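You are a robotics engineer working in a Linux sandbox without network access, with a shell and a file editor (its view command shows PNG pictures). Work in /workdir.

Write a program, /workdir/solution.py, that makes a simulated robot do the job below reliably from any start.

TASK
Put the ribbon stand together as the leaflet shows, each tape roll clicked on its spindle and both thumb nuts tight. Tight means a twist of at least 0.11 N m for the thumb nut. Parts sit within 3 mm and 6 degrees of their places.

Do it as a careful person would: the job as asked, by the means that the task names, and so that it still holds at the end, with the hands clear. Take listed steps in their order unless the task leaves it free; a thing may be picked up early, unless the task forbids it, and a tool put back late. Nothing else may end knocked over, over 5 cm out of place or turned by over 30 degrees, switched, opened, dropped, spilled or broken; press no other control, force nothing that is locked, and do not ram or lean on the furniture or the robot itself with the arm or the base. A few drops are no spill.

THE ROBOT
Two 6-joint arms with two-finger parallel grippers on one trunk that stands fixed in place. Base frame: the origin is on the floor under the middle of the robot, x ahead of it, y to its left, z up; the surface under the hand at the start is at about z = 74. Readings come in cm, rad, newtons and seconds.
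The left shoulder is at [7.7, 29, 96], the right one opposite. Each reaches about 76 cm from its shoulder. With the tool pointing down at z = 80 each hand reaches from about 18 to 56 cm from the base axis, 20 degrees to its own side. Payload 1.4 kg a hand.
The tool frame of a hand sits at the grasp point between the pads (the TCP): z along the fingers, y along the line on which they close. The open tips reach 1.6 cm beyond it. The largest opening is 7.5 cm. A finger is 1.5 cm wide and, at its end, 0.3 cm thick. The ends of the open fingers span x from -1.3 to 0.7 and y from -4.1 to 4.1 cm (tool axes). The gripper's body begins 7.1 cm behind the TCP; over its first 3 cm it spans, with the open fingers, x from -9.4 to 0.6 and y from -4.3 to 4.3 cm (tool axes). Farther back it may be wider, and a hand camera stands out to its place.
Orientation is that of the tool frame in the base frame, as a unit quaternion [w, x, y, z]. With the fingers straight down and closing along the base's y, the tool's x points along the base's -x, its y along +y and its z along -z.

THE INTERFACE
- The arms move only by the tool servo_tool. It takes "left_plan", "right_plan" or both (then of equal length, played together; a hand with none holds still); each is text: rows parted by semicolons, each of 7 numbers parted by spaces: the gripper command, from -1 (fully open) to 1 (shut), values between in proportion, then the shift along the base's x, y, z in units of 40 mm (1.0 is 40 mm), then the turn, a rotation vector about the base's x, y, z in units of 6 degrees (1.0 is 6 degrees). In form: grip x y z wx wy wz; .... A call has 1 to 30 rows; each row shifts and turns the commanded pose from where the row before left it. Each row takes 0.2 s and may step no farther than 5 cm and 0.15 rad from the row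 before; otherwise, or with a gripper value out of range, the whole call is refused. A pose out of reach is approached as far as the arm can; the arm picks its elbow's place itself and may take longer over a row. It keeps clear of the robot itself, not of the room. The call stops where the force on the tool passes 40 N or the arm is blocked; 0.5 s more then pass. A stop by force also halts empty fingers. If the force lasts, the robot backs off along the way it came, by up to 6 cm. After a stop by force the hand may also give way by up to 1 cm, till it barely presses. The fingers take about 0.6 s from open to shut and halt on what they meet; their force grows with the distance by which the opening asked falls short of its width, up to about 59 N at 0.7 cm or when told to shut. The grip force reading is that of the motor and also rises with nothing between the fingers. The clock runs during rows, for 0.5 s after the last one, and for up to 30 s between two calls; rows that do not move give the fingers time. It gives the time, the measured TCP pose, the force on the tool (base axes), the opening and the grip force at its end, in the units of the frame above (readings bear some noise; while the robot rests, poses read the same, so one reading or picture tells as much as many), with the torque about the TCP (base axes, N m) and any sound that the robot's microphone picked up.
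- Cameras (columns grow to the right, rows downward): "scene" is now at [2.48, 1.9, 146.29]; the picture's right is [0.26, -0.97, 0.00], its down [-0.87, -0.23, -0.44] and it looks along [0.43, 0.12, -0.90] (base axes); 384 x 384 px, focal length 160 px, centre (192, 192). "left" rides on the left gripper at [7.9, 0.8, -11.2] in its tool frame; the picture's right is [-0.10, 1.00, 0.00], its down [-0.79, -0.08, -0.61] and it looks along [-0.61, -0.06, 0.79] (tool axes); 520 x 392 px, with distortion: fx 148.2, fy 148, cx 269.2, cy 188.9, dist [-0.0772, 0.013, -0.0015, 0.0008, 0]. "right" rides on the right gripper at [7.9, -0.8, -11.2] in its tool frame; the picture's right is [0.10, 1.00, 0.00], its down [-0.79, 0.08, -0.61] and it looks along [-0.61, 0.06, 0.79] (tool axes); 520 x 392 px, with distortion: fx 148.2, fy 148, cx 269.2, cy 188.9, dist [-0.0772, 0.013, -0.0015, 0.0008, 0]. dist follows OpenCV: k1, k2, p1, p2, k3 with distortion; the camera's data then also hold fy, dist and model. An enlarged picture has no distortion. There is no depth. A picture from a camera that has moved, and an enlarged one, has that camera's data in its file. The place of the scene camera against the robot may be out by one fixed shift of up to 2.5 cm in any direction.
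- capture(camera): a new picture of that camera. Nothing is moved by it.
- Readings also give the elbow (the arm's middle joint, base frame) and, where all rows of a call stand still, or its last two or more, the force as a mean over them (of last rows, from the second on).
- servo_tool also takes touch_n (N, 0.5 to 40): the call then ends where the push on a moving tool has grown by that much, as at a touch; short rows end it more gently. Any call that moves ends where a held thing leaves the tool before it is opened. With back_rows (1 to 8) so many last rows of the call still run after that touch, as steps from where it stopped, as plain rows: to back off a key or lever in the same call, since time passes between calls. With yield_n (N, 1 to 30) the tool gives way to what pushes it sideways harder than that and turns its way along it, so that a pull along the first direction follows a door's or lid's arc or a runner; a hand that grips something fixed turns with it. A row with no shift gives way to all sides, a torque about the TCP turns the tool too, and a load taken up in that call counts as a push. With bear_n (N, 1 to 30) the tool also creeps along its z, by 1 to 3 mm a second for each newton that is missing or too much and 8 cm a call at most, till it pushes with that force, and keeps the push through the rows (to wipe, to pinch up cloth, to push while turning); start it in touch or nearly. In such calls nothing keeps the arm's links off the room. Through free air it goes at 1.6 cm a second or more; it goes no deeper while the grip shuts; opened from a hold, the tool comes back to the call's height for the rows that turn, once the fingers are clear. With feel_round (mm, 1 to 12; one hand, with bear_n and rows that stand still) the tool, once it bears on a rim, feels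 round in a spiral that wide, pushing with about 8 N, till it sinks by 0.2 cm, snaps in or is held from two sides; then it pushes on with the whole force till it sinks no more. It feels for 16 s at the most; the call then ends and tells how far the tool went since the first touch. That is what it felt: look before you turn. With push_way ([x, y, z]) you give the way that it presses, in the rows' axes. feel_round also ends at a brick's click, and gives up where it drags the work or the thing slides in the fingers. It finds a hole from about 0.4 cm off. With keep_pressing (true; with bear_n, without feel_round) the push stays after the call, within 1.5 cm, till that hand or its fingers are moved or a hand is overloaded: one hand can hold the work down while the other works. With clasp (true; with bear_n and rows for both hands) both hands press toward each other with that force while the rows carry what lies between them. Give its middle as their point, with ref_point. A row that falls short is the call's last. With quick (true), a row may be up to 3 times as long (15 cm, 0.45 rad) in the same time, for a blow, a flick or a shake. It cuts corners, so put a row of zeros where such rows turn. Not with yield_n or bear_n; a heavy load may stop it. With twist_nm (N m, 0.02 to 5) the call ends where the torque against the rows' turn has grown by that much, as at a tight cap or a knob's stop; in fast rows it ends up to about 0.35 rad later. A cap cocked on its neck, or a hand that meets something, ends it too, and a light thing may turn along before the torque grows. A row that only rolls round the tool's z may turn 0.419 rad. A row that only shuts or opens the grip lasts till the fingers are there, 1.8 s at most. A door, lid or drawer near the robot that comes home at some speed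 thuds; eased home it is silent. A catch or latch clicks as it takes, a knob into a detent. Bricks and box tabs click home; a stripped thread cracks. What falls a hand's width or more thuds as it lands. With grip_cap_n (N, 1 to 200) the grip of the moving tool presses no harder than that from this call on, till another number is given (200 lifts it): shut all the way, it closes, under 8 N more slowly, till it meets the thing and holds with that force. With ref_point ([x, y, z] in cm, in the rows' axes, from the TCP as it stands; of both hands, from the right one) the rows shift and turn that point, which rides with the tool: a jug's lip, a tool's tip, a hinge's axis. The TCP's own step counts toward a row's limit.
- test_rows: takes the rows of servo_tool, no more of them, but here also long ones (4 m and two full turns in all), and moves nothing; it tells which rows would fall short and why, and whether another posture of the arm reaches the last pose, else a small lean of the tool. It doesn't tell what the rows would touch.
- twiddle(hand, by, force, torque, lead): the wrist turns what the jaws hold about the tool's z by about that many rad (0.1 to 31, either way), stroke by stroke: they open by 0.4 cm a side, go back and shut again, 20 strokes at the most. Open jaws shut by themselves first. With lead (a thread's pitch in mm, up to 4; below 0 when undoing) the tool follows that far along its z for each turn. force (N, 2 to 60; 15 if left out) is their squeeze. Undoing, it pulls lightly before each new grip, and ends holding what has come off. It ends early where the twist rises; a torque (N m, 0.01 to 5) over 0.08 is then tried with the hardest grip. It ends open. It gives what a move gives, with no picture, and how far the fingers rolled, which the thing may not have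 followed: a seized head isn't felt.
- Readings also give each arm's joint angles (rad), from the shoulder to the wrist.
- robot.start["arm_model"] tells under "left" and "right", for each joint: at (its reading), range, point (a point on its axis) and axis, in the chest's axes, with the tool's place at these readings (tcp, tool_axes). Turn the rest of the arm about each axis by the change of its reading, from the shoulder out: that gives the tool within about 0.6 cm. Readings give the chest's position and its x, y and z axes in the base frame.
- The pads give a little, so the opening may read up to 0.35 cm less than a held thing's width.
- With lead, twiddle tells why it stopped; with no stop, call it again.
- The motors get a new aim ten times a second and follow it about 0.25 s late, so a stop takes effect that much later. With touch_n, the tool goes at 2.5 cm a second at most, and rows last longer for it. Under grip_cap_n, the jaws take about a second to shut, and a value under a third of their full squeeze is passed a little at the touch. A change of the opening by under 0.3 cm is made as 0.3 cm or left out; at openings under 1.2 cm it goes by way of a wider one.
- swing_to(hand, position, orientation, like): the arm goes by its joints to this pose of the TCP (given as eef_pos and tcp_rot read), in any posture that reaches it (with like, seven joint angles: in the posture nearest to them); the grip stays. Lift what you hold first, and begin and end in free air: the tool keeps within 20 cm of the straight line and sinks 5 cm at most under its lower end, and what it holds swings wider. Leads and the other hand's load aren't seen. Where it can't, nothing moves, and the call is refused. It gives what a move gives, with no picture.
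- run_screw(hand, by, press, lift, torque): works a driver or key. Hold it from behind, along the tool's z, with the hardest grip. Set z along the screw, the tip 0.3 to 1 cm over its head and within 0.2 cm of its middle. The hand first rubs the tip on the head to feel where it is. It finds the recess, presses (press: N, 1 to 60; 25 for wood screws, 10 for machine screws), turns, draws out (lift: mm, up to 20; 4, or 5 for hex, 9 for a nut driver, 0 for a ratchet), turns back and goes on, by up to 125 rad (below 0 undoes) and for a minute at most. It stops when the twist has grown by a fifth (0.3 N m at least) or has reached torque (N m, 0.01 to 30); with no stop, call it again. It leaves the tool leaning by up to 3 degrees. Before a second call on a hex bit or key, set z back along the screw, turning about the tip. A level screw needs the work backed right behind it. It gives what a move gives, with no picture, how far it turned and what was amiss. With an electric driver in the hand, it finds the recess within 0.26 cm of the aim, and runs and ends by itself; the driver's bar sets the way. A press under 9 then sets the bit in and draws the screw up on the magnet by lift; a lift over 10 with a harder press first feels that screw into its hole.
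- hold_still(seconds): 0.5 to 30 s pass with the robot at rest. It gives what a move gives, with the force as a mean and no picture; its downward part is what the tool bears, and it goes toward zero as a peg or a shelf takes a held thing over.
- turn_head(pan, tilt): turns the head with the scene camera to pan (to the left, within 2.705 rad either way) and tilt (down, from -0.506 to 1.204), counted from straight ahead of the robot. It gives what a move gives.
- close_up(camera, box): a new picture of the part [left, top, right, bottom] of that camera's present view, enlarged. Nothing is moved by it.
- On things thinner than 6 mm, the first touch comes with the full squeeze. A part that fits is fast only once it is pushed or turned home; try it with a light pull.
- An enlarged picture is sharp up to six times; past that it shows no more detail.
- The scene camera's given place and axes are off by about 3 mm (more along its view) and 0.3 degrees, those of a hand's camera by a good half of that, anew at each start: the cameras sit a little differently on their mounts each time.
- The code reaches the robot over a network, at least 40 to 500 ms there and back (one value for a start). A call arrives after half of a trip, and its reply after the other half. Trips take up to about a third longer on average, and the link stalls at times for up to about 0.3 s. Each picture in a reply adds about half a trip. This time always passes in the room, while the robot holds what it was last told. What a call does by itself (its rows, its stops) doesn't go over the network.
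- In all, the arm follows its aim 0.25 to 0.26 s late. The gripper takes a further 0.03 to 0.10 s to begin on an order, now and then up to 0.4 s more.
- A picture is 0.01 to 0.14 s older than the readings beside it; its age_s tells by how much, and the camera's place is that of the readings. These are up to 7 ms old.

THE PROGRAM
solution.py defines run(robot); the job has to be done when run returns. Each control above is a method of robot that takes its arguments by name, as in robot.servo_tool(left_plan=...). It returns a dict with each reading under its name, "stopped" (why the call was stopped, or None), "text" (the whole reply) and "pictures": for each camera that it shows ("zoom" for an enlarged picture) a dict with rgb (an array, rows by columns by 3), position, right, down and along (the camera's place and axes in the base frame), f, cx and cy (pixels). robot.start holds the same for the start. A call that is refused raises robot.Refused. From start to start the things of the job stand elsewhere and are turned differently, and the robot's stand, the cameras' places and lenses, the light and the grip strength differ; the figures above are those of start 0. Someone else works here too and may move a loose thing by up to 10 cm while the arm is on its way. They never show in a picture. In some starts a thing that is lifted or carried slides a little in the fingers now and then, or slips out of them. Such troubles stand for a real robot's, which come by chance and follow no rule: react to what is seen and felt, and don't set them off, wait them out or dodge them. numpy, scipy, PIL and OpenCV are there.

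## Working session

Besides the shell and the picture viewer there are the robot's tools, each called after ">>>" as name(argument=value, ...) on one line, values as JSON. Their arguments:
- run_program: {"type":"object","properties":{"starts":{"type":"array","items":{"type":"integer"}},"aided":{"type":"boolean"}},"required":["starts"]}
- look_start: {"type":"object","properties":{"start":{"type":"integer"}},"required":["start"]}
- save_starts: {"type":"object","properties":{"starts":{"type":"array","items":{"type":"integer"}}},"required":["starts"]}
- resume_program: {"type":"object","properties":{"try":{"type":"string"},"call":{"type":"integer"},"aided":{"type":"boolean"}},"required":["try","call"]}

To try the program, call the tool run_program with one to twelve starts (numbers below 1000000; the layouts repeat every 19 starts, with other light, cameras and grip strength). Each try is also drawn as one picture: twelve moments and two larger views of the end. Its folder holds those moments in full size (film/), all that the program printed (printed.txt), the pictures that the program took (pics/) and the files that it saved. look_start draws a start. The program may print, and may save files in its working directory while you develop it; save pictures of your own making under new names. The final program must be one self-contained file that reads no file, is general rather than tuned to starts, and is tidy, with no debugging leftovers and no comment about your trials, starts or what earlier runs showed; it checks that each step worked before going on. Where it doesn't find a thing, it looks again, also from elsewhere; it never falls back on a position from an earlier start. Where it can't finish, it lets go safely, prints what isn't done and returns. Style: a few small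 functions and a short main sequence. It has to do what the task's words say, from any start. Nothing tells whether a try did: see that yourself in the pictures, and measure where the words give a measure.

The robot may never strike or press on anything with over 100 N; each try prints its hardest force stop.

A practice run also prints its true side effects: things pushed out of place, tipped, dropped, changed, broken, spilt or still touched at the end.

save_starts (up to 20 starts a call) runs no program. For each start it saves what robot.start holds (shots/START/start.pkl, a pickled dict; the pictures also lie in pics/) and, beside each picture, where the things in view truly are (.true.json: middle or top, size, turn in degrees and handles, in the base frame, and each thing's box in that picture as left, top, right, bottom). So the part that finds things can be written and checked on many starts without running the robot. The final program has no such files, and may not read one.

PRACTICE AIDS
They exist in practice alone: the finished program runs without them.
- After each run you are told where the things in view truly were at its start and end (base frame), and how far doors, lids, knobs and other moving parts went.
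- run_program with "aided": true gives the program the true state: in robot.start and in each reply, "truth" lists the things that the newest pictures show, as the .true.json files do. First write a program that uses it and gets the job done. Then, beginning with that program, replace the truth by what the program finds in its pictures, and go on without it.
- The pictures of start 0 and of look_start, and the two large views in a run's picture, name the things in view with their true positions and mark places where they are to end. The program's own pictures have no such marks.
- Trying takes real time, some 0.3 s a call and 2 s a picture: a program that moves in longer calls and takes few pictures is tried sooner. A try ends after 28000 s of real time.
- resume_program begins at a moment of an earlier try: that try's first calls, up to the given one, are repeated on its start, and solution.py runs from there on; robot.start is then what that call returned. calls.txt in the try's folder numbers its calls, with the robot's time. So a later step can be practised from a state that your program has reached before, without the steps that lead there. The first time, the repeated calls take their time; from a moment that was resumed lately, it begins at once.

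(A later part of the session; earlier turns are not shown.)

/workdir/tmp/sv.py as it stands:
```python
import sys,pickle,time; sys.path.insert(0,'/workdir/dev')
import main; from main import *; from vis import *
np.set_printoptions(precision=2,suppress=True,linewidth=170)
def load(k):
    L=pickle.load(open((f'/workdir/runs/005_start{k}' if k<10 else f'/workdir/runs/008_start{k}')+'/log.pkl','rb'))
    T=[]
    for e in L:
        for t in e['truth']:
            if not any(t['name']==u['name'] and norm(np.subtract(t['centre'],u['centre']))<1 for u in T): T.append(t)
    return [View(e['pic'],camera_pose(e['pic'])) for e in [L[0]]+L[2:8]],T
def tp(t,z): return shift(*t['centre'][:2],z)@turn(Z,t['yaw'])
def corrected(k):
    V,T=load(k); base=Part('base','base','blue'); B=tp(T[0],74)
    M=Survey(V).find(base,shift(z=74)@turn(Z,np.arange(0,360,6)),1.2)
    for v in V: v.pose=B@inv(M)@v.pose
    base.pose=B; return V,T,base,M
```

```bash
cd /workdir && cat dev/src/7_skills.py dev/src/8_main.py dev/debug.py
```

```text
# ---------------------------------------------------------------- picking and placing

HAND_DOUBT = np.repeat((0.35, 0.5), 3)


def middle(part, pose):
    return moved(pose, CLOUDS[part.kind]).mean(0)


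def size(part):
    return norm(CLOUDS[part.kind] - CLOUDS[part.kind].mean(0), axis=1).max()


def look_at(arm, part, pose, margin=2.0):
    return arm.look(middle(part, pose), max(size(part) + margin, 5.5))


def locate(views, part, pose, slack, others=()):
    """Measures a standing part in the hand's pictures."""
    for wider in (1, 3):
        spread = doubt(pose, (views[0].pose, HAND_DOUBT * slack), on_table(part, pose, 0.5 * wider * slack, 2 * wider * slack))
        measured, share = fit(views, part, pose, spread, others)
        if share > 0.45:
            return measured
    raise Failed(f"the {part.name} is not where it was")


def locate_with_host(views, part, pose, slack, others=()):
    """Measures a part by the whole that it rides on, and notes where that whole now stands."""
    whole = part.host or part
    measured = locate(views, whole, pose @ inv(part.pose) @ whole.pose, slack, others)
    whole.move_to(levelled(whole.pose, measured))
    return measured @ inv(whole.pose) @ part.pose


def sight(arm, part, pose, slack):
    """Measures a part by its own edges alone."""
    around = [(prism, pose @ inv(part.pose) @ place) for prism, place in part.host.solids(part.host.pose)
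              if not np.allclose(place, part.pose)] if part.host else []
    return locate([look_at(arm, part, pose)], part, pose, slack, around)


def check_hold(arm):
    if arm.reading("grip_width") < 0.5 * HANDLING[arm.load.kind].width:
        part, arm.load = arm.load, None
        raise Failed(f"the {part.name} slipped out")


def pick(cell, arm, part, grip):
    pose = best_turn(cell, arm, part, part.pose, grip, 3)
    grip, arm.opening = inv(part.pose) @ pose @ grip, opening_for(part)
    travel(cell, arm, shift(z=HOVER + 1) @ part.pose @ grip)
    views = [look_at(arm, part, part.pose, margin) for margin in ((2, 10) if part.host else (2,))]
    seen = locate_with_host(views, part, part.pose, 1)
    arm.lower(shift(z=1.5) @ seen @ grip, 1.5, tolerance=0.5)
    seen = sight(arm, part, seen, 0.5)
    if arm.lower(seen @ grip, 0.9, tolerance=0.25) > 0.5:
        raise Failed(f"the fingers don't get down to the {part.name}")
    hold = inv(arm.pose()) @ seen
    if abs(arm.grip(0) + 0.15 - HANDLING[part.kind].width) > 0.4:
        raise Failed(f"the {part.name} is not between the fingers")
    arm.load, arm.hold, part.found = part, hold, False
    part.ride_on(None)


def measure_hold(arm, view, slack):
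    """Measures how the held part sits between the fingers, where it may have slid down. Tells whether it was seen."""
    check_hold(arm)
    pose, pads, fits = arm.pose() @ arm.hold, arm.pose() @ shift(z=1), [(0.45, None)]
    for slid in np.arange(0, max(moved(pose, arm.load.cloud())[:, Z].max() - pads[Z, 3] + 0.4, 0.1), 0.6):
        spreads = (0.4, 0.2, 0.4, 1.5, 8, 1.5) if slid else slack * np.array([0.25, 0.25, 0.25, 1.2, 3, 1.2])
        measured, share = fit([view], arm.load, shift(z=-slid) @ pose, doubt(shift(z=-slid) @ pose, (pads, spreads)))
        fits.append((share - 0.08 * (slid > 0), measured))
        if fits[-1][0] > 0.8:
            break
    measured = max(fits, key=lambda entry: entry[0])[1]
    if measured is not None:
        arm.hold = inv(arm.pose()) @ measured
    return measured is not None


def let_go(arm, pose, host=None):
    part, arm.load = arm.load, None
    arm.relax()
    arm.grip(opening_for(part) - 0.4)
    part.move_to(pose)
    part.ride_on(host)
    part.found = True
    arm.rise(HOVER)


def put_down(cell, arm, spot):
    part = arm.load
    spot = best_turn(cell, arm, part, spot, inv(arm.hold), 3)
    arm.rise(3)
    travel(cell, arm, shift(z=3.5) @ spot @ inv(arm.hold))
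    seen = measure_hold(arm, look_at(arm, part, arm.pose() @ arm.hold), 1)
    arm.lower(shift(z=0.4) @ spot @ inv(arm.hold), 1.2)
    left = arm.lower(shift(z=-0.8) @ spot @ inv(arm.hold), 0.5, push=0.7)
    check_hold(arm)
    if seen and left > 2:
        raise Failed(f"something is in the way of the {part.name}")
    let_go(arm, spot)


def aim(arm, host, seat, host_pose, slack):
    """Measures the host and the held part in the same pictures. Gives the host's pose."""
    part = arm.load
    views = [look_at(arm, part, (arm.pose() @ arm.hold + host_pose @ seat) / 2, 1.5)]
    if slack == 1:
        views.append(arm.look(middle(part, host_pose @ seat), 14))
    if not measure_hold(arm, views[0], slack):
        raise Failed(f"the {part.name} can't be seen in the hand")
    return locate_with_host(views, host, host_pose, slack, part.solids(arm.pose() @ arm.hold))


def sink(arm, tool, place):
    """Lowers the held part until the tool has this pose, and feels round where it catches. Tells whether it got there."""
    arm.lower(shift(z=place.entry - 0.1) @ tool, 0.35, tolerance=0.1, push=0.8)
    for radius in (0.7, 1.1, None):
        left = arm.lower(shift(z=-0.8) @ tool, 0.8, push=1.2) - 0.8
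        check_hold(arm)
        if left < (place.leeway if radius != 0.7 else min(place.leeway, place.entry - 0.5)):
            return True
        if radius:
            arm.wiggle(radius)
    return False


def insert(cell, arm, place):
    """Lowers the held part into its place. If it catches, aims anew, nearer or farther along the camera's line of sight."""
    host, entry = place.host, place.entry
    seat = inv(host.pose) @ best_turn(cell, arm, arm.load, host.pose @ place.pose, inv(arm.hold), entry + 1)
    arm.rise(3)
    travel(cell, arm, shift(z=entry + 2.5) @ host.pose @ seat @ inv(arm.hold))
    for farther in (0, 0.3, -0.3, 0.5, -0.5):
        seen = aim(arm, host, seat, host.pose, 1)
        arm.lower(shift(z=entry + 0.6) @ seen @ seat @ inv(arm.hold), 0.6)
        tool = aim(arm, host, seat, seen, 0.4) @ seat @ inv(arm.hold)
        ahead = arm.camera()[:2, Z]
        if sink(arm, shift(*farther * ahead / norm(ahead)) @ tool, place):
            return seat
        arm.relax()
        arm.glide(arm.inverse(shift(z=entry + 2.5) @ tool), 0.3)
    raise Failed(f"the {arm.load.name} does not go in")


def offset(arm, part, place):
    """How far a part that rides on its host is from its place, as the hand's camera sees it: in cm and in degrees."""
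    host, others = place.host, [rider for rider in place.host.riders if rider is not part]
    views = [arm.look(middle(part, part.pose), radius) for radius in (max(size(part) + 1, 5.5), 14)]
    part.ride_on(None)
    spread = doubt(host.pose, (views[0].pose, HAND_DOUBT), on_table(host, host.pose, 0.3, 1))
    seen, _ = fit(views, host, host.pose, spread, part.solids(part.pose))
    pose = seen @ inv(host.pose) @ part.pose
    measured, share = fit(views[:1], part, pose, doubt(pose, (pose, np.repeat((0.25, 3), 3))), host.solids(seen))
    part.ride_on(host)
    if share < 0.35:
        return np.inf, np.inf
    return norm(middle(part, measured) - middle(part, pose)), norm(between(pose, measured)[3:])


def bring(cell, part, place):
    """Takes the part to its place, by way of the table if the grip has to be changed. Gives the arm, which still holds it."""
    for _ in range(3):
        arm, grip, spot = route(cell, part, place.host.pose @ place.pose, place.entry)
        pick(cell, arm, part, grip)
        if spot is None:
            return arm, insert(cell, arm, place)
        put_down(cell, arm, spot)
    raise Failed(f"there is no way for the {part.name} to its place")


def fit_in(cell, part, place):
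    arm, seat = bring(cell, part, place)
    let_go(arm, place.host.pose @ seat, place.host)
    cell.note = offset(arm, part, place)  #DEV


def click_on(cell, roll, spindle):
    """Presses a tape roll on a spindle in the tray. From then on the two are one part, a reel."""
    snaps, stopped = cell.link.snaps, False
    arm, seat = bring(cell, roll, Place(spindle, shift(z=0.25), 2.05, 1.0))
    while cell.link.snaps == snaps and arm.lead()[Z] > -10 and not stopped:
        stopped = arm.nudge((0, 0, -0.7 - cell.variety, 0, 0, 0))["stopped"]
    cell.note = arm.lead(), arm.reading("force")  #DEV
    log("pressed", *cell.note)  #DEV
    let_go(arm, spindle.pose @ seat, cell.tray)
    if cell.link.snaps == snaps:
        raise Failed(f"the {roll.name} did not click")
    roll.kind = "reel"
    spindle.ride_on(None)


# ---------------------------------------------------------------- the thumb nuts

SWEEP = 95
NUT_GRIP = HANDLING["nut"].grips[0]


def stroke_poses(arm, posts):
    """Poses of the tool from the start to the end of a clockwise stroke on a nut at each of these posts."""
    shoulder = (arm.mirror @ np.r_[LINKS[0][0], 1])[:2]
    outward = np.degrees(np.arctan2(*(posts[..., :2, 3] - shoulder).T[::-1]))
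    return shift(*posts[..., :3, 3].T)[..., None, :, :] @ turn(Z, outward[..., None] + np.linspace(SWEEP, -SWEEP, 5)) @ NUT_GRIP


def stroke_ratings(cell, nuts):
    return np.array([reach(arm, shift(z=1) @ stroke_poses(arm, nuts)).min(-1) for arm in cell.arms])


def roll_tool(arm, angle, rows, **options):
    return arm.play([np.r_[0, 0, 0, arm.read_pose()[:3, Z] * angle / rows]] * rows, **options)


def tighten(cell, nut):
    """Runs the nut down stroke by stroke, and ends with a slow turn until the twist rises."""
    arm = cell.arms[stroke_ratings(cell, nut.pose).argmax()]
    arm.opening, seen, snug = 4.4, nut.pose, False
    travel(cell, arm, shift(z=HOVER) @ stroke_poses(arm, seen)[0])
    seen = sight(arm, nut, seen, 1)
    arm.lower(stroke_poses(arm, seen)[0], 1.2, tolerance=0.3)
    for stroke in range(20):
        seen = sight(arm, nut, seen, 0.5) if stroke % 4 == 0 else seen
        start = stroke_poses(arm, seen)[0]
        arm.settle(start, 0.15)
        if abs(arm.grip(0) - 2.85) > 0.4:
            raise Failed(f"the {nut.name} is not between the fingers")
        if stroke == 0:
            arm.nudge((0, 0, -0.5, 0, 0, 0))
        reply = roll_tool(arm, 68, 24, twist_nm=0.3) if snug else roll_tool(arm, 2 * SWEEP, 9, twist_nm=0.1)
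        arm.grip(4.4)
        if snug and reply["stopped"]:
            return arm.rise(HOVER)
        snug = bool(reply["stopped"])
        seen = shift(z=0 if snug else -0.05) @ seen
        roll_tool(arm, between(start, arm.pose())[5] % -360, 9)
    raise Failed(f"the {nut.name} does not get tight")


# ---------------------------------------------------------------- the base

def outline(part, pose):
    return covered(moved(pose, CLOUDS[part.kind]))


def base_ratings(cell, poses, places):
    """For each pose of the base: how well the nuts can be turned there, and how many parts would need a second grip."""
    nuts = np.min([stroke_ratings(cell, poses @ places[nut].pose).max(0) for nut in cell.nuts], 0)
    regrips = np.zeros(len(poses))
    for part in (*cell.cheeks, cell.bar):
        direct = rate_grips(cell, part, part.pose[None], 3) * rate_grips(cell, part, poses[nuts > 0] @ places[part].pose, 3)
        regrips[nuts > 0] += 1.5 * (1 - direct.max((1, 2))) ** 3
    return nuts, regrips


def base_site(cell, places):
    """The pose for the base that lets the arms do the job with the least carrying, and the cells that it sweeps on its way."""
    base = cell.base
    x, y, yaw = np.mgrid[30:52:1.0, -12:26:1.5, -90:91:10].reshape(3, -1)
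    poses = np.r_[base.pose[None], shift(x, y, TABLE) @ turn(Z, heading(base.pose) + yaw)]
    free = cell.table & ~grown(outline(cell.tray, cell.tray.pose), 2.0) & (GRID[..., X] > 24) | outline(base, base.pose)
    poses = poses[free[tuple(np.moveaxis(cells(moved(poses, thinned(CLOUDS["base"], 2))), -1, 0))].all(1)]
    nuts, costs = base_ratings(cell, poses, places)
    steps = np.array([between(base.pose, pose) for pose in poses])
    carried = (rate_grips(cell, base, base.pose[None], 2) * rate_grips(cell, base, poses, 2)).max((1, 2))
    costs += np.where(nuts > 0.3, 2 * (1 - nuts), 100) + np.where(carried > 0.1, 1 - carried, 100) * steps.any(1) + \
        1.0 * (norm(steps, axis=1) > 0.01) + 0.03 * norm(steps[:, :2], axis=1) + 0.015 * abs(steps[:, 5])
    sites, post = [], shift(POSTS[0], ROW)
    for k in np.argsort(costs)[:300]:
        way = [shift(*(base.pose @ post + share * (poses[k] - base.pose) @ post)[:3, 3]) @
               turn(Z, heading(base.pose) + share * steps[k, 5]) @ inv(post) for share in np.linspace(0, 1, 5)]
        swept = np.any([outline(base, pose) for pose in way], 0)
        near = grown(swept, 1.2 if k else 0)
        blockers = [part for part in cell.on_table()[2:] if near[tuple(cells(moved(part.pose, CLOUDS[part.kind])).T)].any()]
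        sites.append((costs[k] + len(blockers) + 100 * (swept & ~grown(free, 1.2)).any(), poses[k], swept, blockers))
    cell.note = min(site[0] for site in sites)  #DEV
    return min(sites, key=lambda site: site[0])[1:]


def carry_base(cell, site):
    """Lifts the base by its middle post, just clear of the table, and sets it down at the site."""
    base, obstacles = cell.base, cell.obstacles(cell.base)
    ratings = cell.varied(rate_grips(cell, base, np.array([base.pose, site]), 2, obstacles).prod(0))
    arm, grip = np.unravel_index(ratings.argmax(), ratings.shape)
    arm, start = cell.arms[arm], base.pose
    pick(cell, arm, base, HANDLING["base"].grips[grip])
    tools = [arm.pose(), shift(z=(arm.pose() @ arm.hold - site)[Z, 3]) @ site @ inv(arm.hold)]
    whole = between(*tools)
    count = int(max(norm(whole[:2]) / 2.5, abs(whole[5]) / 7)) + 1
    for share in np.r_[0, 0, 0, np.linspace(0, 1, count + 1), 1]:
        arm.nudge(between(arm.pose(), shift(z=1.6) @ stepped(tools[0], share * whole)))
        check_hold(arm)
    for _ in range(20):
        if arm.lead()[Z] < 0.3:
            break
        arm.nudge(np.r_[0.4 * between(arm.pose(), tools[1])[:2] - 0.15 * arm.lead()[:2], -0.7, -0.15 * arm.lead()[3:]])
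    log("base down", arm.lead(), arm.reading("force"), between(arm.pose(), tools[1]))  #DEV
    let_go(arm, site)


def site_base(cell, places):
    """Brings the base within reach of the arms, if it isn't."""
    for moves in range(12):
        site, swept, blockers = base_site(cell, places)
        if np.allclose(site, cell.base.pose):
            return
        for part in blockers:
            arm, grip, spot = route(cell, part, (site if places[part].host is cell.base else places[part].host.pose) @ places[part].pose,
                                    places[part].entry, grown(swept, 1.5))
            pick(cell, arm, part, grip)
            put_down(cell, arm, spot)
        carry_base(cell, site)
        take_stock(cell)
        if base_ratings(cell, cell.base.pose[None], places)[0] > 0.3:
            return
    raise Failed("the base can't be brought within reach")


# ---------------------------------------------------------------- the job

def leaflet(cell):
    """Each part's place on the base, in the leaflet's order, and the heights above it at which it enters and may be let go."""
    places = {cheek: (shift(x, ROW, PLATE) @ turn(Z, 90), 1.2, 0.5) for cheek, x in zip(cell.cheeks, SLOTS)}
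    places[cell.bar] = shift(SLOTS[1], ROW - 5.6, PLATE + 2.25), 2.05, 0.5
    for roll, x in zip(cell.rolls, SLOTS):
        places[roll] = shift(x + 1.8, ROW + 1.3, PLATE + 3.95) @ turn(Y, 90) @ shift(z=-0.9), 3.6, 0.6
    for pair, z in ((cell.spools[:2], PLATE), (cell.rings, PLATE + 2.2), (cell.spools[2:], PLATE + 3.0)):
        places.update({part: (shift(x, ROW, z), POST_TOP - z, 1.0) for part, x in zip(pair, POSTS)})
    places.update({nut: (shift(x, ROW, POST_TOP - 0.35), 0.35, 0.25) for nut, x in zip(cell.nuts, POSTS)})
    return {part: Place(cell.base, *place) for part, place in places.items()}


def install(cell, part, place):
    if part.kind == "roll":
        click_on(cell, part, cell.spindles[cell.rolls.index(part)])
    if part.host is not cell.base:
        fit_in(cell, part, place)
    if part.kind == "nut":
        tighten(cell, part)


def recover(cell):
    """Frees the hands after a failure and finds out where everything is."""
    for arm in cell.arms:
        if arm.load and arm.reading("grip_width") < 0.5 * HANDLING[arm.load.kind].width:
            arm.load = None
        if arm.load:
            poses = spots(cell, arm.load, 200)
            tools = shift(z=0.5) @ poses[:, None] @ HANDLING[arm.load.kind].turns @ inv(arm.hold)
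            ratings = rate(arm, arm.load, tools, 3, cell.obstacles(None))
            put_down(cell, arm, poses[ratings.max(1).argmax()])
        elif arm.pose()[Z, 3] < TABLE + 12:
            arm.grip(max(arm.opening, arm.reading("grip_width") + 1.4))
            arm.rise(HOVER)
    if cell.table is not None:
        take_stock(cell)


def persist(cell, step, *arguments):
    """Does a step, and tries it again in other ways if it fails."""
    for attempt in range(6):
        try:
            cell.variety = min(0.35 * attempt, 0.9)
            if attempt:
                recover(cell)
            return step(cell, *arguments)
        except Failed as failure:
            reason = failure
            log("FAILED", failure)  #DEV
    raise reason


def run(robot):
    cell = Cell(robot)
    places = leaflet(cell)
    left = list(places)
    try:
        persist(cell, calibrate)
        persist(cell, take_stock)
        persist(cell, site_base, places)
        while left:
            persist(cell, install, left[0], places[left[0]])
            left.pop(0)
    except Failed as failure:
        print(f"Stopped: {failure}. Not done: {', '.join(part.name for part in left)}.")
    for arm in cell.arms:
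        park(cell, arm)


# ================================================================ DEBUG HOOKS (never in the final file)
import os as _os, pickle as _pk, time as _tm, traceback as _tb
np.set_printoptions(precision=2, suppress=True, linewidth=200)
class _D: n=0; link=None; cell=None; f=None; fits=0; depth=0; step=0; skip=0; truth={}; quiet=False
def log(*a):
    t=_D.link.readings['t'] if _D.link else 0
    print(f'{_D.n:4d} {t:6.1f} '+'  '*_D.depth,*a,file=_D.f,flush=True)
_call=Link.call
def _c(self,name,**kw):
    _D.link=self; r=_call(self,name,**kw); _D.n+=1
    if r.get('stopped'): log('STOPPED',name,r['stopped'][:150])
    if r.get('heard'): log('HEARD',r['heard'])
    if 'short' in r.get('text','') or 'limit' in r.get('text',''): log('TEXT',[l for l in r['text'].split('\n') if ('short' in l or 'limit' in l) and 'truth' not in l][:2])
    if r.get('truth') and name in('capture','close_up'): _D.truth=r['truth']
    return r
Link.call=_c
def _truth(part,pose):
    key={'reel':'roll','nut':'nut'}.get(part.kind,part.kind); c=moved(pose,CLOUDS['roll' if part.kind=='reel' else part.kind]); c=(c.min(0)+c.max(0))/2
    if part.kind in('cheek','base'): c=(pose@{'cheek':[-.9,0,1.95,1],'base':[0,0,4.3,1]}[part.kind])[:3]
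    T=[t for t in _D.truth if key in t['name'] and (key!='base' or 'cheek' not in t['name'])]
    if not T: return ''
    t=min(T,key=lambda t:norm(t['centre']-c))
    return f"| true {t['centre']} y{t['yaw']:.0f} t{t['tilt']} err {c-t['centre']}" if norm(t['centre']-c)<6 else ''
_fit=fit
def fit(views,part,pose,spread,others=()):
    m,share=_fit(views,part,pose,spread,others)
    if views[0].pose[2,3]<130:
        _D.fits+=1; ims=[]
        for v in views:
            im=np.uint8(np.clip(v.rgb[...,::-1]*1.25,0,255)).copy(); e=v.visible(part.edges(),m,part.solids(m)+list(others))
            for u,w in v.pixels(e[:,0],m)-.5: cv2.circle(im,(int(u*4),int(w*4)),2,(0,255,0),-1,cv2.LINE_8,2)
            ims.append(im)
        cv2.putText(ims[0],f'{_D.fits} {part.name} {share:.2f}',(3,14),0,.5,(0,255,255),1); cv2.imwrite(f'ov/{_D.fits:04d}.jpg',np.hstack(ims))
        _pk.dump(dict(views=[(cv2.imencode('.png',np.uint8(v.rgb))[1],v.pose,v.focal,v.centre) for v in views],fingers=[q for p,q in views[0].blinds[1:]],part=_ps(part),pose=pose,spread=spread,m=m,share=share,truth=_D.truth,
            others=[(p.outline,p.low,p.high,p.frame,q) for p,q in others],arms=[(a.pose(),a.load is part) for a in _D.cell.arms]),open(f'ov/{_D.fits:04d}.pkl','wb'))
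        log(f'fit#{_D.fits} {part.name} {share:.2f} d',between(pose,m),_truth(part,m))
    return m,share
def _ps(p): return (p.name,p.kind,p.pose,[_ps(r) for r in p.riders])
def _wrap(name,show=lambda a,r:'',owner=None,enter=True):
    f=getattr(owner,name) if owner else globals()[name]
    def g(*a,**k):
        if enter: log(name,*[getattr(x,'name',getattr(x,'side','')) for x in a])
        _D.depth+=1; n0=_D.n
        try: r=f(*a,**k)
        finally: _D.depth-=1
        s=show(a,r)
        if s: log(name,f'[{_D.n-n0}]',s)
        return r
    setattr(owner,name,g) if owner else globals().__setitem__(name,g)
def _at(arm):
    P=arm.pose(); return f"{P[:3,3]} yaw {heading(P@turn(Y,180)):.0f} tilt {np.degrees(np.arccos(min(1,-P[2,2]))):.0f} F{arm.reading('force')}"
_wrap('route',lambda a,r:f"{a[1].name} {r[0].side} spot {None if r[2] is None else r[2][:2,3]} {np.array(a[0].note[:3])} {a[0].note[3]}",enter=False)
_wrap('pick',lambda a,r:f"{_at(a[1])} w {a[1].reading('grip_width')}")
for _n in('put_down','insert','carry_base','tighten','recover'): _wrap(_n)
_wrap('take_stock',lambda a,r:' '.join(f"{p.name}{p.pose[:2,3].round(1)}{'' if p.found else '?'}" for p in a[0].on_table())+f" yaw {heading(a[0].base.pose):.1f}")
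_wrap('calibrate',lambda a,r:f"{[(x.offsets,between(np.eye(4),x.mount)) for x in a[0].arms]} head {between(np.eye(4),a[0].head_error)} base {a[0].base.pose[:2,3]} {heading(a[0].base.pose):.1f} res {abs(a[0].note).max(1)}")
_wrap('base_site',lambda a,r:f"{r[0][:2,3]} {heading(r[0]):.0f} {[p.name for p in r[2]]} cost {a[0].note:.1f}",enter=False)
_wrap('offset',lambda a,r:f"{a[1].name} {np.array(r)}",enter=False)
_wrap('wiggle',lambda a,r:f"{a[1]} {_at(a[0])}",owner=Arm,enter=False)
if _os.path.exists('/workdir/dev/NONUTS'): tighten=lambda cell,nut:None
_wrap('roll_tool',lambda a,r:f"{a[1]:.0f} {_at(a[0])} T{a[0].reading('ft_torque')} w{a[0].reading('grip_width')}" if a[1]>0 else '',enter=False)
_wrap('lower',lambda a,r:f"left {r:.2f} err {between(a[0].pose(),a[1])} F{a[0].reading('force')} lead {a[0].lead().round(1)}",owner=Arm,enter=False)
_wrap('cross',lambda a,r:f"{a[1].side} err {between(a[1].pose(),a[2])} q {a[1].joints().round()} lead {a[1].lead().round(1)}",enter=False)
def _parts(c): return [c.base,c.tray,*c.rolls,*c.spools,*c.nuts,*c.cheeks,c.bar,*c.rings,*c.spindles]
def _save(c):
    _pk.dump(dict(n=_D.n,step=_D.step,arms=[(a.offsets,a.mount,a.opening,a.command) for a in c.arms],rest=(c.head_error,c.fixed,c.table),
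        parts=[(p.kind,p.pose,p.found,p.host and p.host.name) for p in _parts(c)]),open(f'st/{_D.n}.pkl','wb'))
def _load(c,path):
    s=_pk.load(open(path,'rb')); _D.skip=s['step']; _D.n=s['n']; c.head_error,c.fixed,c.table=s['rest']; N={p.name:p for p in _parts(c)}
    for a,v in zip(c.arms,s['arms']): a.offsets,a.mount,a.opening,a.command=v
    for p,(k,pose,f,h) in zip(_parts(c),s['parts']): p.kind,p.pose,p.found=k,pose,f; p.ride_on(N.get(h))
_persist=persist
class _Stop(Exception): pass
def persist(cell,step,*a):
    if _D.cell is None:
        _D.cell=cell
        if RESUME:
            _load(cell,RESUME)
            if 'pictures' in cell.link.robot.start: pass
    _D.step+=1
    if _D.step<_D.skip: return
    if STEPS and _D.step>STEPS: raise _Stop()
    _save(cell); log('=====',_D.step,step.__name__,*[getattr(x,'name','') for x in a],'real %.0f'%(_tm.time()-_D.t0))
    return _persist(cell,step,*a)
_run=run
def run(robot):
    _D.f=open('out.txt','w'); _D.t0=_tm.time(); _os.makedirs('ov',exist_ok=True); _os.makedirs('st',exist_ok=True)
    if RESUME:
        s=_pk.load(open(_os.path.dirname(RESUME)+'/start.pkl','rb')); robot.start['pictures']=s['pictures']; eyes=s['eyes']; init=Arm.__init__
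        def _i(self,link,side): init(self,link,side); self.eye=eyes[side]
        Arm.__init__=_i
    c=Cell(robot); _pk.dump(dict(pictures=robot.start['pictures'],eyes={a.side:a.eye for a in c.arms}),open('st/start.pkl','wb'))
    try: _run(robot)
    except _Stop: pass
    except Exception: log('CRASH',_tb.format_exc()); print('CRASH')
    log('END real %.0f'%(_tm.time()-_D.t0))
```

```bash
cd /workdir && cat tmp/ev.sh tmp/lg.sh && ls runs | tail -12 && ls tmp dev
```

```text
#!/bin/sh
# ev.sh RUN : compact event list
for d in /workdir/runs/$1*; do echo "## $(basename $d)"; python3 - $d/out.txt <<'P'
import sys,re
o=[]
for l in open(sys.argv[1]):
    w=l.split()
    if not w: continue
    if '=====' in l: o.append('['+w[0]+' '+' '.join(w[4:-2]).replace('install ','').replace(' spool','').replace(' roll','')+']')
    elif 'FAILED' in l: o.append(w[0]+' FAIL:'+' '.join(w[3:]))
    elif 'STOPPED' in l and 'torque grew' not in l: o.append(w[0]+' STOP:'+l.split('):')[-1][:70].strip())
    elif 'HEARD' in l: o.append(' '.join(w[3:]))
    elif 'TEXT' in l: o.append('T:'+l.split('(row')[-1].split(':')[1][:24].replace('the arm would meet','').strip())
    elif 'CRASH' in l: o.append(w[0]+' CRASH')
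    elif 'END' in l: o.append('END '+w[1])
    elif ' wiggle' in l: o.append('w')
    elif ' offset' in l:
        v=[float(x) for x in re.findall(r'inf|[\d.]+',l.split('[')[-1])]
        if v[0]>.3 or v[1]>6: o.append(f'off{v}')
print(' '.join(o))
P
done
#!/bin/sh
# lg.sh RUN_START from to [width]
awk -v a=$2 -v b=$3 '$1>=a && $1<=b' /workdir/runs/$1*/out.txt | sed -E 's/^ *([0-9]+) +[0-9.]+ +/\1 /; s/ +/ /g; s/\[ /[/g; s/ \]/]/g; s/([-[ ])0\./\1./g' | cut -c1-${4:-170}
034_start132
035_start118
035_start119
035_start198
035_start201
035_start202
035_start203
035_start204
035_start206
036_start204
037_start204
038_start204
dev:
NONUTS
__pycache__
ak.py
build.sh
debug.py
dl.py
ef.py
kin.py
main.py
pt.py
src
sub.py
vis.py

tmp:
a.png
all.png
b.png
bar.png
bm.py
bm0.py
bm2.py
bm3.py
bm4.py
bm5.py
cells.pkl
col.py
e1.py
e2.py
ev.pkl
ev.sh
fr.py
g.py
gd.py
guard.pkl
lean.py
lg.sh
logm.py
m1.py
m2.pkl
m2.py
m3.py
m4.py
m5.pkl
m5.py
m6.py
mont.py
n1.py
n2.py
nut.png
o1.txt
o2.txt
ov.py
p0.png
p4.png
p8.png
plan.py
rf.py
sl.py
sol_035.py
spool.png
src_032
st.py
sv.py
t1.py
t2.py
t3.py
t4.py
t5.py
t6.py
v16.py
```

```bash
cd /workdir && sh tmp/ev.sh 035; grep -l "left the tool" runs/*/out.txt; grep -n -B6 -A3 "left the tool" runs/035_start206/out.txt | cut -c1-220 | head -40
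```

```text
## 035_start118
[0 g] [33 g] [41 site_base] [134 cheek 1] w [171 cheek 2] w w w w w w w w w w 292 FAIL:the cheek 2 does not go in T:the arm can't take that w w [353 cheek 3] w [397 bar 1] [430 red] snap [539 green] snap T:the arm is stretched; s T:the arm is stretched; s 598 FAIL:the fingers don't get down to the green roll [671 pink] [713 gold] [754 ring 1] [797 ring 2] [836 purple] [872 teal] [908 nut 1] w [948 nut 2] w END 1425.8
## 035_start119
[0 g] [34 g] [42 site_base] [133 cheek 1] w w w w w w w w w w 262 FAIL:the cheek 1 does not go in w [321 cheek 2] 340 FAIL:the base is not where it was [396 cheek 3] [430 bar 1] off[0.46, 3.18] [462 red] snap [568 green] snap w w [673 pink] [717 gold] w [759 ring 1] [804 ring 2] [845 purple] [885 teal] 890 FAIL:the teal spool is not where it was [933 nut 1] w [971 nut 2] w END 1270.1
## 035_start198
[0 g] [31 g] [40 site_base] 139 FAIL:the fingers don't get down to the base 155 STOP:the force on the tool passed its limit at 40 N (the readings are from T:the force on the tool p 161 FAIL:the fingers don't get down to the base [220 cheek 1] [257 cheek 2] [294 cheek 3] [327 bar 1] [359 red] snap [464 green] 511 FAIL:the green roll did not click snap [619 pink] [667 gold] [711 ring 1] [748 ring 2] [784 purple] [823 teal] [860 nut 1] w [897 nut 2] w END 920.6
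## 035_start201
[0 g] [31 g] [39 site_base] [79 cheek 1] [111 cheek 2] 131 FAIL:the base is not where it was 172 FAIL:the base is not where it was 219 FAIL:the base is not where it was off[0.44, 1.61] [273 cheek 3] w [315 bar 1] [355 red] T:joint 4 at its end (1 i snap [466 green] snap [572 pink] 576 FAIL:the pink spool is not where it was [633 gold] [673 ring 1] [711 ring 2] [750 purple] [788 teal] 798 FAIL:the teal spool is not where it was [845 nut 1] w [881 nut 2] w END 1040.7
## 035_start202
[0 g] [32 g] [40 site_base] [104 cheek 1] [137 cheek 2] w [178 cheek 3] w w w w w [257 bar 1] [293 red] snap [398 green] snap [502 pink] [546 gold] [588 ring 1] [627 ring 2] off[0.1, 13.41] [662 purple] [700 teal] [737 nut 1] w off[0.93, 4.27] [778 nut 2] w END 983.1
## 035_start203
[0 g] [34 g] [42 site_base] [42 cheek 1] [75 cheek 2] w [112 cheek 3] [148 bar 1] w [187 red] snap [302 green] snap [397 pink] [441 gold] [483 ring 1] [521 ring 2] [557 purple] [592 teal] [628 nut 1] w [665 nut 2] END 828.4
## 035_start204
[0 g] [32 g] [40 site_base] 45 STOP:the force on the tool passed its limit at 40 N (the readings are from T:the force on the tool p 47 FAIL:the base is not between the fingers 50 STOP:the force on the tool passed its limit at 40 N (the readings are from T:the force on the tool p 50 FAIL:the left arm was stopped on its way 53 STOP:the force on the tool passed its limit at 40 N (the readings are from T:the force on the tool p 53 FAIL:the left arm was stopped on its way 79 FAIL:the base is not between the fingers T:joint 4 at its end (1 i [128 cheek 1] [160 cheek 2] [194 cheek 3] [230 bar 1] w w off[0.54, 1.19] [274 red] snap [379 green] snap [473 pink] 481 FAIL:the pink spool is not where it was [532 gold] [573 ring 1] [613 ring 2] w [652 purple] [689 teal] 701 FAIL:the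 teal spool is not where it was [751 nut 1] 755 STOP:the force on the tool passed its limit at 40 N (the readings are from T:the force on the tool p 757 STOP:the force on the tool passed its limit at 40 N (the readings are from T:the force on the tool p 757 FAIL:the fingers don't get down to the nut 1 759 STOP:the force on the tool passed its limit at 40 N (the readings are from T:the force on the tool p 759 FAIL:the left arm was stopped on its way 761 STOP:the force on the tool passed its limit at 40 N (the readings are from T:the force on the tool p 761 FAIL:the left arm was stopped on its way 763 STOP:the force on the tool passed its limit at 40 N (the readings are from T:the force on the tool p 763 FAIL:the left arm was stopped on its way 765 STOP:the force on the tool passed its limit at 40 N (the readings are from T:the force on the tool p 765 FAIL:the left arm was stopped on its way 767 STOP:the force on the tool passed its limit at 40 N (the readings are from T:the force on the tool p 767 FAIL:the left arm was stopped on its way END 861.4
## 035_start206
[0 g] [34 g] [45 site_base] [45 cheek 1] [81 cheek 2] w [118 cheek 3] w [155 bar 1] [195 red] snap [301 green] snap T:joint 4 at its end (1 i [406 pink] [447 gold] 466 STOP:the held thing left the tool; the commanded pose is now the measured 466 FAIL:the left arm was stopped on its way [518 ring 1] [557 ring 2] off[0.13, 13.72] [595 purple] [631 teal] [667 nut 1] [700 nut 2] w END 1039.9
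runs/021_start6/out.txt
runs/035_start206/out.txt
269- 456  651.4    lower [4] left -0.05 err [ 0.01  0.    0.05  0.03 -0.1   0.34] F[-4.4 -2.  -0.4] lead [ 0.3  0.   0.5  0.4 -1.3 -0.4]
270- 457  651.4    fit#97 gold spool 0.24 d [-0.3  -0.21 -0.4  -0.16  0.01  0.04] | true [55.1, 37.8, 75.1] y-146 t0 err [ 2.81 -0.22  0.62]
271- 457  651.4    fit#98 gold spool 0.94 d [-1.61 -0.35 -1.16 -0.16  0.7   0.06] | true [55.1, 37.8, 75.1] y-146 t0 err [ 1.51 -0.36 -0.14]
272- 463  658.6    lower [6] left -0.01 err [ 0.02  0.02  0.01  0.02  0.06 -0.07] F[ 0.3 -0.3  1.1] lead [ 0.2 -0.   0.4  0.3 -1.  -0.7]
273- 464  660.5  pick [17] [56.56 37.46 76.13] yaw 105 tilt 1 F[-1.6 -0.2  0.5] w 5.49
274- 464  660.5  insert  left 
275: 466  664.0      STOPPED servo_tool stopped in row 2 (left hand): the held thing left the tool; the commanded pose is now the measured one
276- 466  664.0  FAILED the left arm was stopped on its way
277- 466  664.0  recover 
278- 466  664.0    take_stock 
```

```bash
cd /workdir && cat tmp/t5.py tmp/sl.py dev/sub.py; python3 tmp/sl.py 035
```

```text
from sv import *; from t4 import FakeRobot
import __main__; __main__.FakeRobot=FakeRobot
C=pickle.load(open('cells.pkl','rb')); ims=[]
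def desc(arm,tool): 
    q=arm.inverse(tool); return f"{arm.side[0]}{np.degrees(np.arccos(-tool[2,2])):.0f}"
def go(cell,part,goal,entry,keep=None):
    out=''
    for _ in range(3):
        try: arm,grip,spot=route(cell,part,goal,entry,keep)
        except Failed as e: return 'FAIL '+str(e)
        out+=desc(arm,part.pose@grip)+('~' if spot is not None else '')+f'({cell.note[2]:.2f})'; part.ride_on(None); part.found=True
        part.move_to(goal if spot is None else spot)
        if spot is None or keep is not None: return out
    return out+'FAIL'
for k in map(int,sys.argv[1:]):
    cell=C[k]; places=leaflet(cell); t=time.time(); site,swept,bl=base_site(cell,places); o=[]
    print(k,'base',cell.base.pose[:2,3],round(heading(cell.base.pose)),'->',site[:2,3],round(heading(site)),[b.name for b in bl],'cost %.1f'%cell.note,base_ratings(cell,site[None],places),'%.0fs'%(time.time()-t))
    im=np.zeros(GRID.shape,np.uint8); im[cell.table]=90; im[swept]=(90,140,90); im[cell.footprints(None)]=(200,120,60)
    for p in bl: o.append(p.name+':'+go(cell,p,site@places[p].pose,places[p].entry,grown(swept,1.5))); im[outline(p,p.pose)]=(0,200,255)
    r=rate_grips(cell,cell.base,np.array([cell.base.pose,site]),2,cell.obstacles(cell.base)).prod(0).max(); o.append('carry %.2f'%r)
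    cell.base.move_to(site); im[outline(cell.base,site)&~(depth(outline(cell.base,site))>.5)]=(0,0,255)
    for p,pl in places.items():
        if not p.found and not p.host: continue
        s=p.name[:3]+p.name[-1]+':'
        if p.kind=='roll':
            sp=cell.spindles[cell.rolls.index(p)]; s+=go(cell,p,sp.pose@shift(z=.25),2.05)+'|'; p.kind='reel'; p.ride_on(cell.tray); sp.ride_on(None)
        s+=go(cell,p,site@pl.pose,pl.entry); p.ride_on(cell.base); o.append(s)
    print('   ',' '.join(o),'%.0fs'%(time.time()-t),flush=True); ims.append(im[::-1,::-1].copy())
montage(ims,4,out=f'/workdir/tmp/p{sys.argv[1]}.png')
"""held-part fits whose true pose departs from the one at pick"""
import sys,re,glob,numpy as np
np.set_printoptions(precision=1,suppress=True)
num=lambda s:np.array(s.replace(',',' ').split(),float)
for f in sorted(sum([glob.glob(f'/workdir/runs/{a}*/out.txt') for a in sys.argv[1:]],[])):
    held=None; out=[]
    for l in open(f):
        m=re.search(r'fit#(\d+) (.*?) ([\d.]+) d \[(.*?)\](?: \| true \[(.*?)\] y(\S+) t(\d+) err \[(.*?)\])?',l)
        if m and m[5]:
            e=num(m[8]); d=num(m[4])
            if held and m[2]==held[0]:
                tl=int(m[7]); tl=min(abs(tl-k) for k in(0,90,180))
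                if abs(e[2]-held[1][2])>.55 or abs(d[:3]).max()>.55 or (tl>4 and 'roll' not in m[2]): out.append(f"#{m[1]} {m[2]} sh{m[3]} d{d[:3]} derr{e-held[1]} t{m[7]}"); held=None
            last=(m[2],e)
        if re.search(r'pick \[',l): held=last
        if '=====' in l or 'offset' in l or re.search(r' pick  ',l): held=None
    print(f.split('/')[-2],'; '.join(out))
def sub(p,*prs):
    p='/workdir/dev/src/'+p; s=open(p).read()
    for a,b in zip(prs[::2],prs[1::2]):
        assert s.count(a)>=1,a; s=s.replace(a,b)
    open(p,'w').write(s)
035_start118 #42 cheek 2 sh0.64 d[0.4 0.2 0.5] derr[-0.3  0.2 -0.8] t3; #70 cheek 2 sh0.76 d[-0.1 -0.   0.1] derr[-0.7  0.5  0.6] t0; #75 cheek 3 sh0.85 d[-0.2 -0.2  1. ] derr[-0.7  0.   0.3] t1; #86 bar 1 sh0.89 d[-0.1  0.  -0.3] derr[-0.6  0.2  0.6] t1; #119 green roll sh0.89 d[0.1 0.  0.1] derr[-1.   0.5 -0.7] t90
035_start119 #34 cheek 1 sh0.79 d[ 0.  -0.   0.6] derr[0.7 0.3 0.4] t0; #62 cheek 2 sh0.90 d[-0.2 -0.2 -0.6] derr[-1.2 -0.9 -2.4] t1; #94 bar 1 sh0.90 d[ 0.1 -0.3  0.4] derr[0.8 0.3 0.7] t0; #106 red roll sh0.93 d[-0.  -0.  -0.7] derr[-0.4 -0.6  0.1] t87; #150 ring 1 sh0.73 d[ 0.  -0.1  0.6] derr[0.5 0.1 0. ] t1
035_start198 #29 cheek 1 sh0.72 d[-0.2 -0.1  0.7] derr[-0.8 -0.7  0.3] t1; #47 cheek 2 sh0.74 d[-0.1 -0.2  0.7] derr[-1.  -0.5  0.4] t1; #65 cheek 3 sh0.76 d[ 0.1 -0.3  0.7] derr[-1.2 -0.4  0.4] t0
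035_start201 #20 cheek 1 sh0.86 d[ 0.   0.1 -0.1] derr[ 2.2  0.5 -0.6] t0; #23 cheek 2 sh0.54 d[-0.1  0.2 -0.1] derr[0.7 0.4 1.2] t9; #33 cheek 2 sh0.89 d[-0.1 -0.1  0.1] derr[-0.3 -0.5 -1.5] t1; #46 cheek 2 sh0.82 d[-0.  -0.2 -0.2] derr[-0.  -0.7 -1. ] t1; #59 cheek 2 sh0.80 d[-0.1  0.   0.4] derr[1.4 1.  0.6] t0; #134 ring 1 sh0.72 d[0.1 0.  0.6] derr[ 1.4 -0.5 -0.2] t1
035_start202 #15 teal spool sh0.79 d[ 0.2 -0.4  0.9] derr[ 1.2 -0.2 -0.4] t1; #32 cheek 2 sh0.76 d[ 0.4 -0.3 -0.1] derr[ 1.8  0.2 -1.5] t1; #67 red roll sh0.72 d[-0.1  0.1  0.6] derr[-0.9 -0.6 -0.2] t1; #79 red roll sh0.80 d[-0.1  0.   1.1] derr[-0.6 -0.6  0. ] t90; #91 green roll sh0.68 d[0.  0.2 0.6] derr[-1.4 -0.5  0.2] t0; #119 gold spool sh0.92 d[-0.1  0.   1.2] derr[-0.6  0.6  0. ] t0; #128 ring 1 sh0.75 d[-0.3  0.2  0.6] derr[ 0.9 -0.2 -0.1] t0; #162 nut 1 sh0.73 d[-0.3  0.3  0.8] derr[-0.5  0.6  0.2] t0
035_start203 #24 cheek 2 sh0.78 d[-0.  -0.   0.6] derr[-0.1  0.4  0.3] t1; #52 red roll sh0.73 d[ 0.1 -0.   0.7] derr[-0.3 -0.4  0.4] t1; #103 ring 1 sh0.80 d[ 0.1 -0.   0.6] derr[ 0.1 -0.1  0.1] t1; #147 nut 2 sh0.79 d[ 0.  -0.   0.6] derr[ 0.2 -0.5 -0.2] t2
035_start204 #48 bar 1 sh0.79 d[ 0.2 -0.4  0.4] derr[-1.4 -0.3  0.7] t0; #51 red roll sh0.98 d[-0.1  0.1  0. ] derr[ 1.9 -0.  -0.7] t1; #74 green roll sh0.93 d[0.1 0.1 0.1] derr[-3.5  0.2 -0.8] t90
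035_start206 #38 bar 1 sh0.98 d[-0.   0.  -0.4] derr[ 0.7  0.6 -0.6] t1; #70 green roll sh0.69 d[-0.2 -0.   0.6] derr[ 0.4  0.4 -0.3] t90; #78 green roll sh0.77 d[-0.1 -0.1  0.8] derr[-0.5 -0.4  0. ] t90
```

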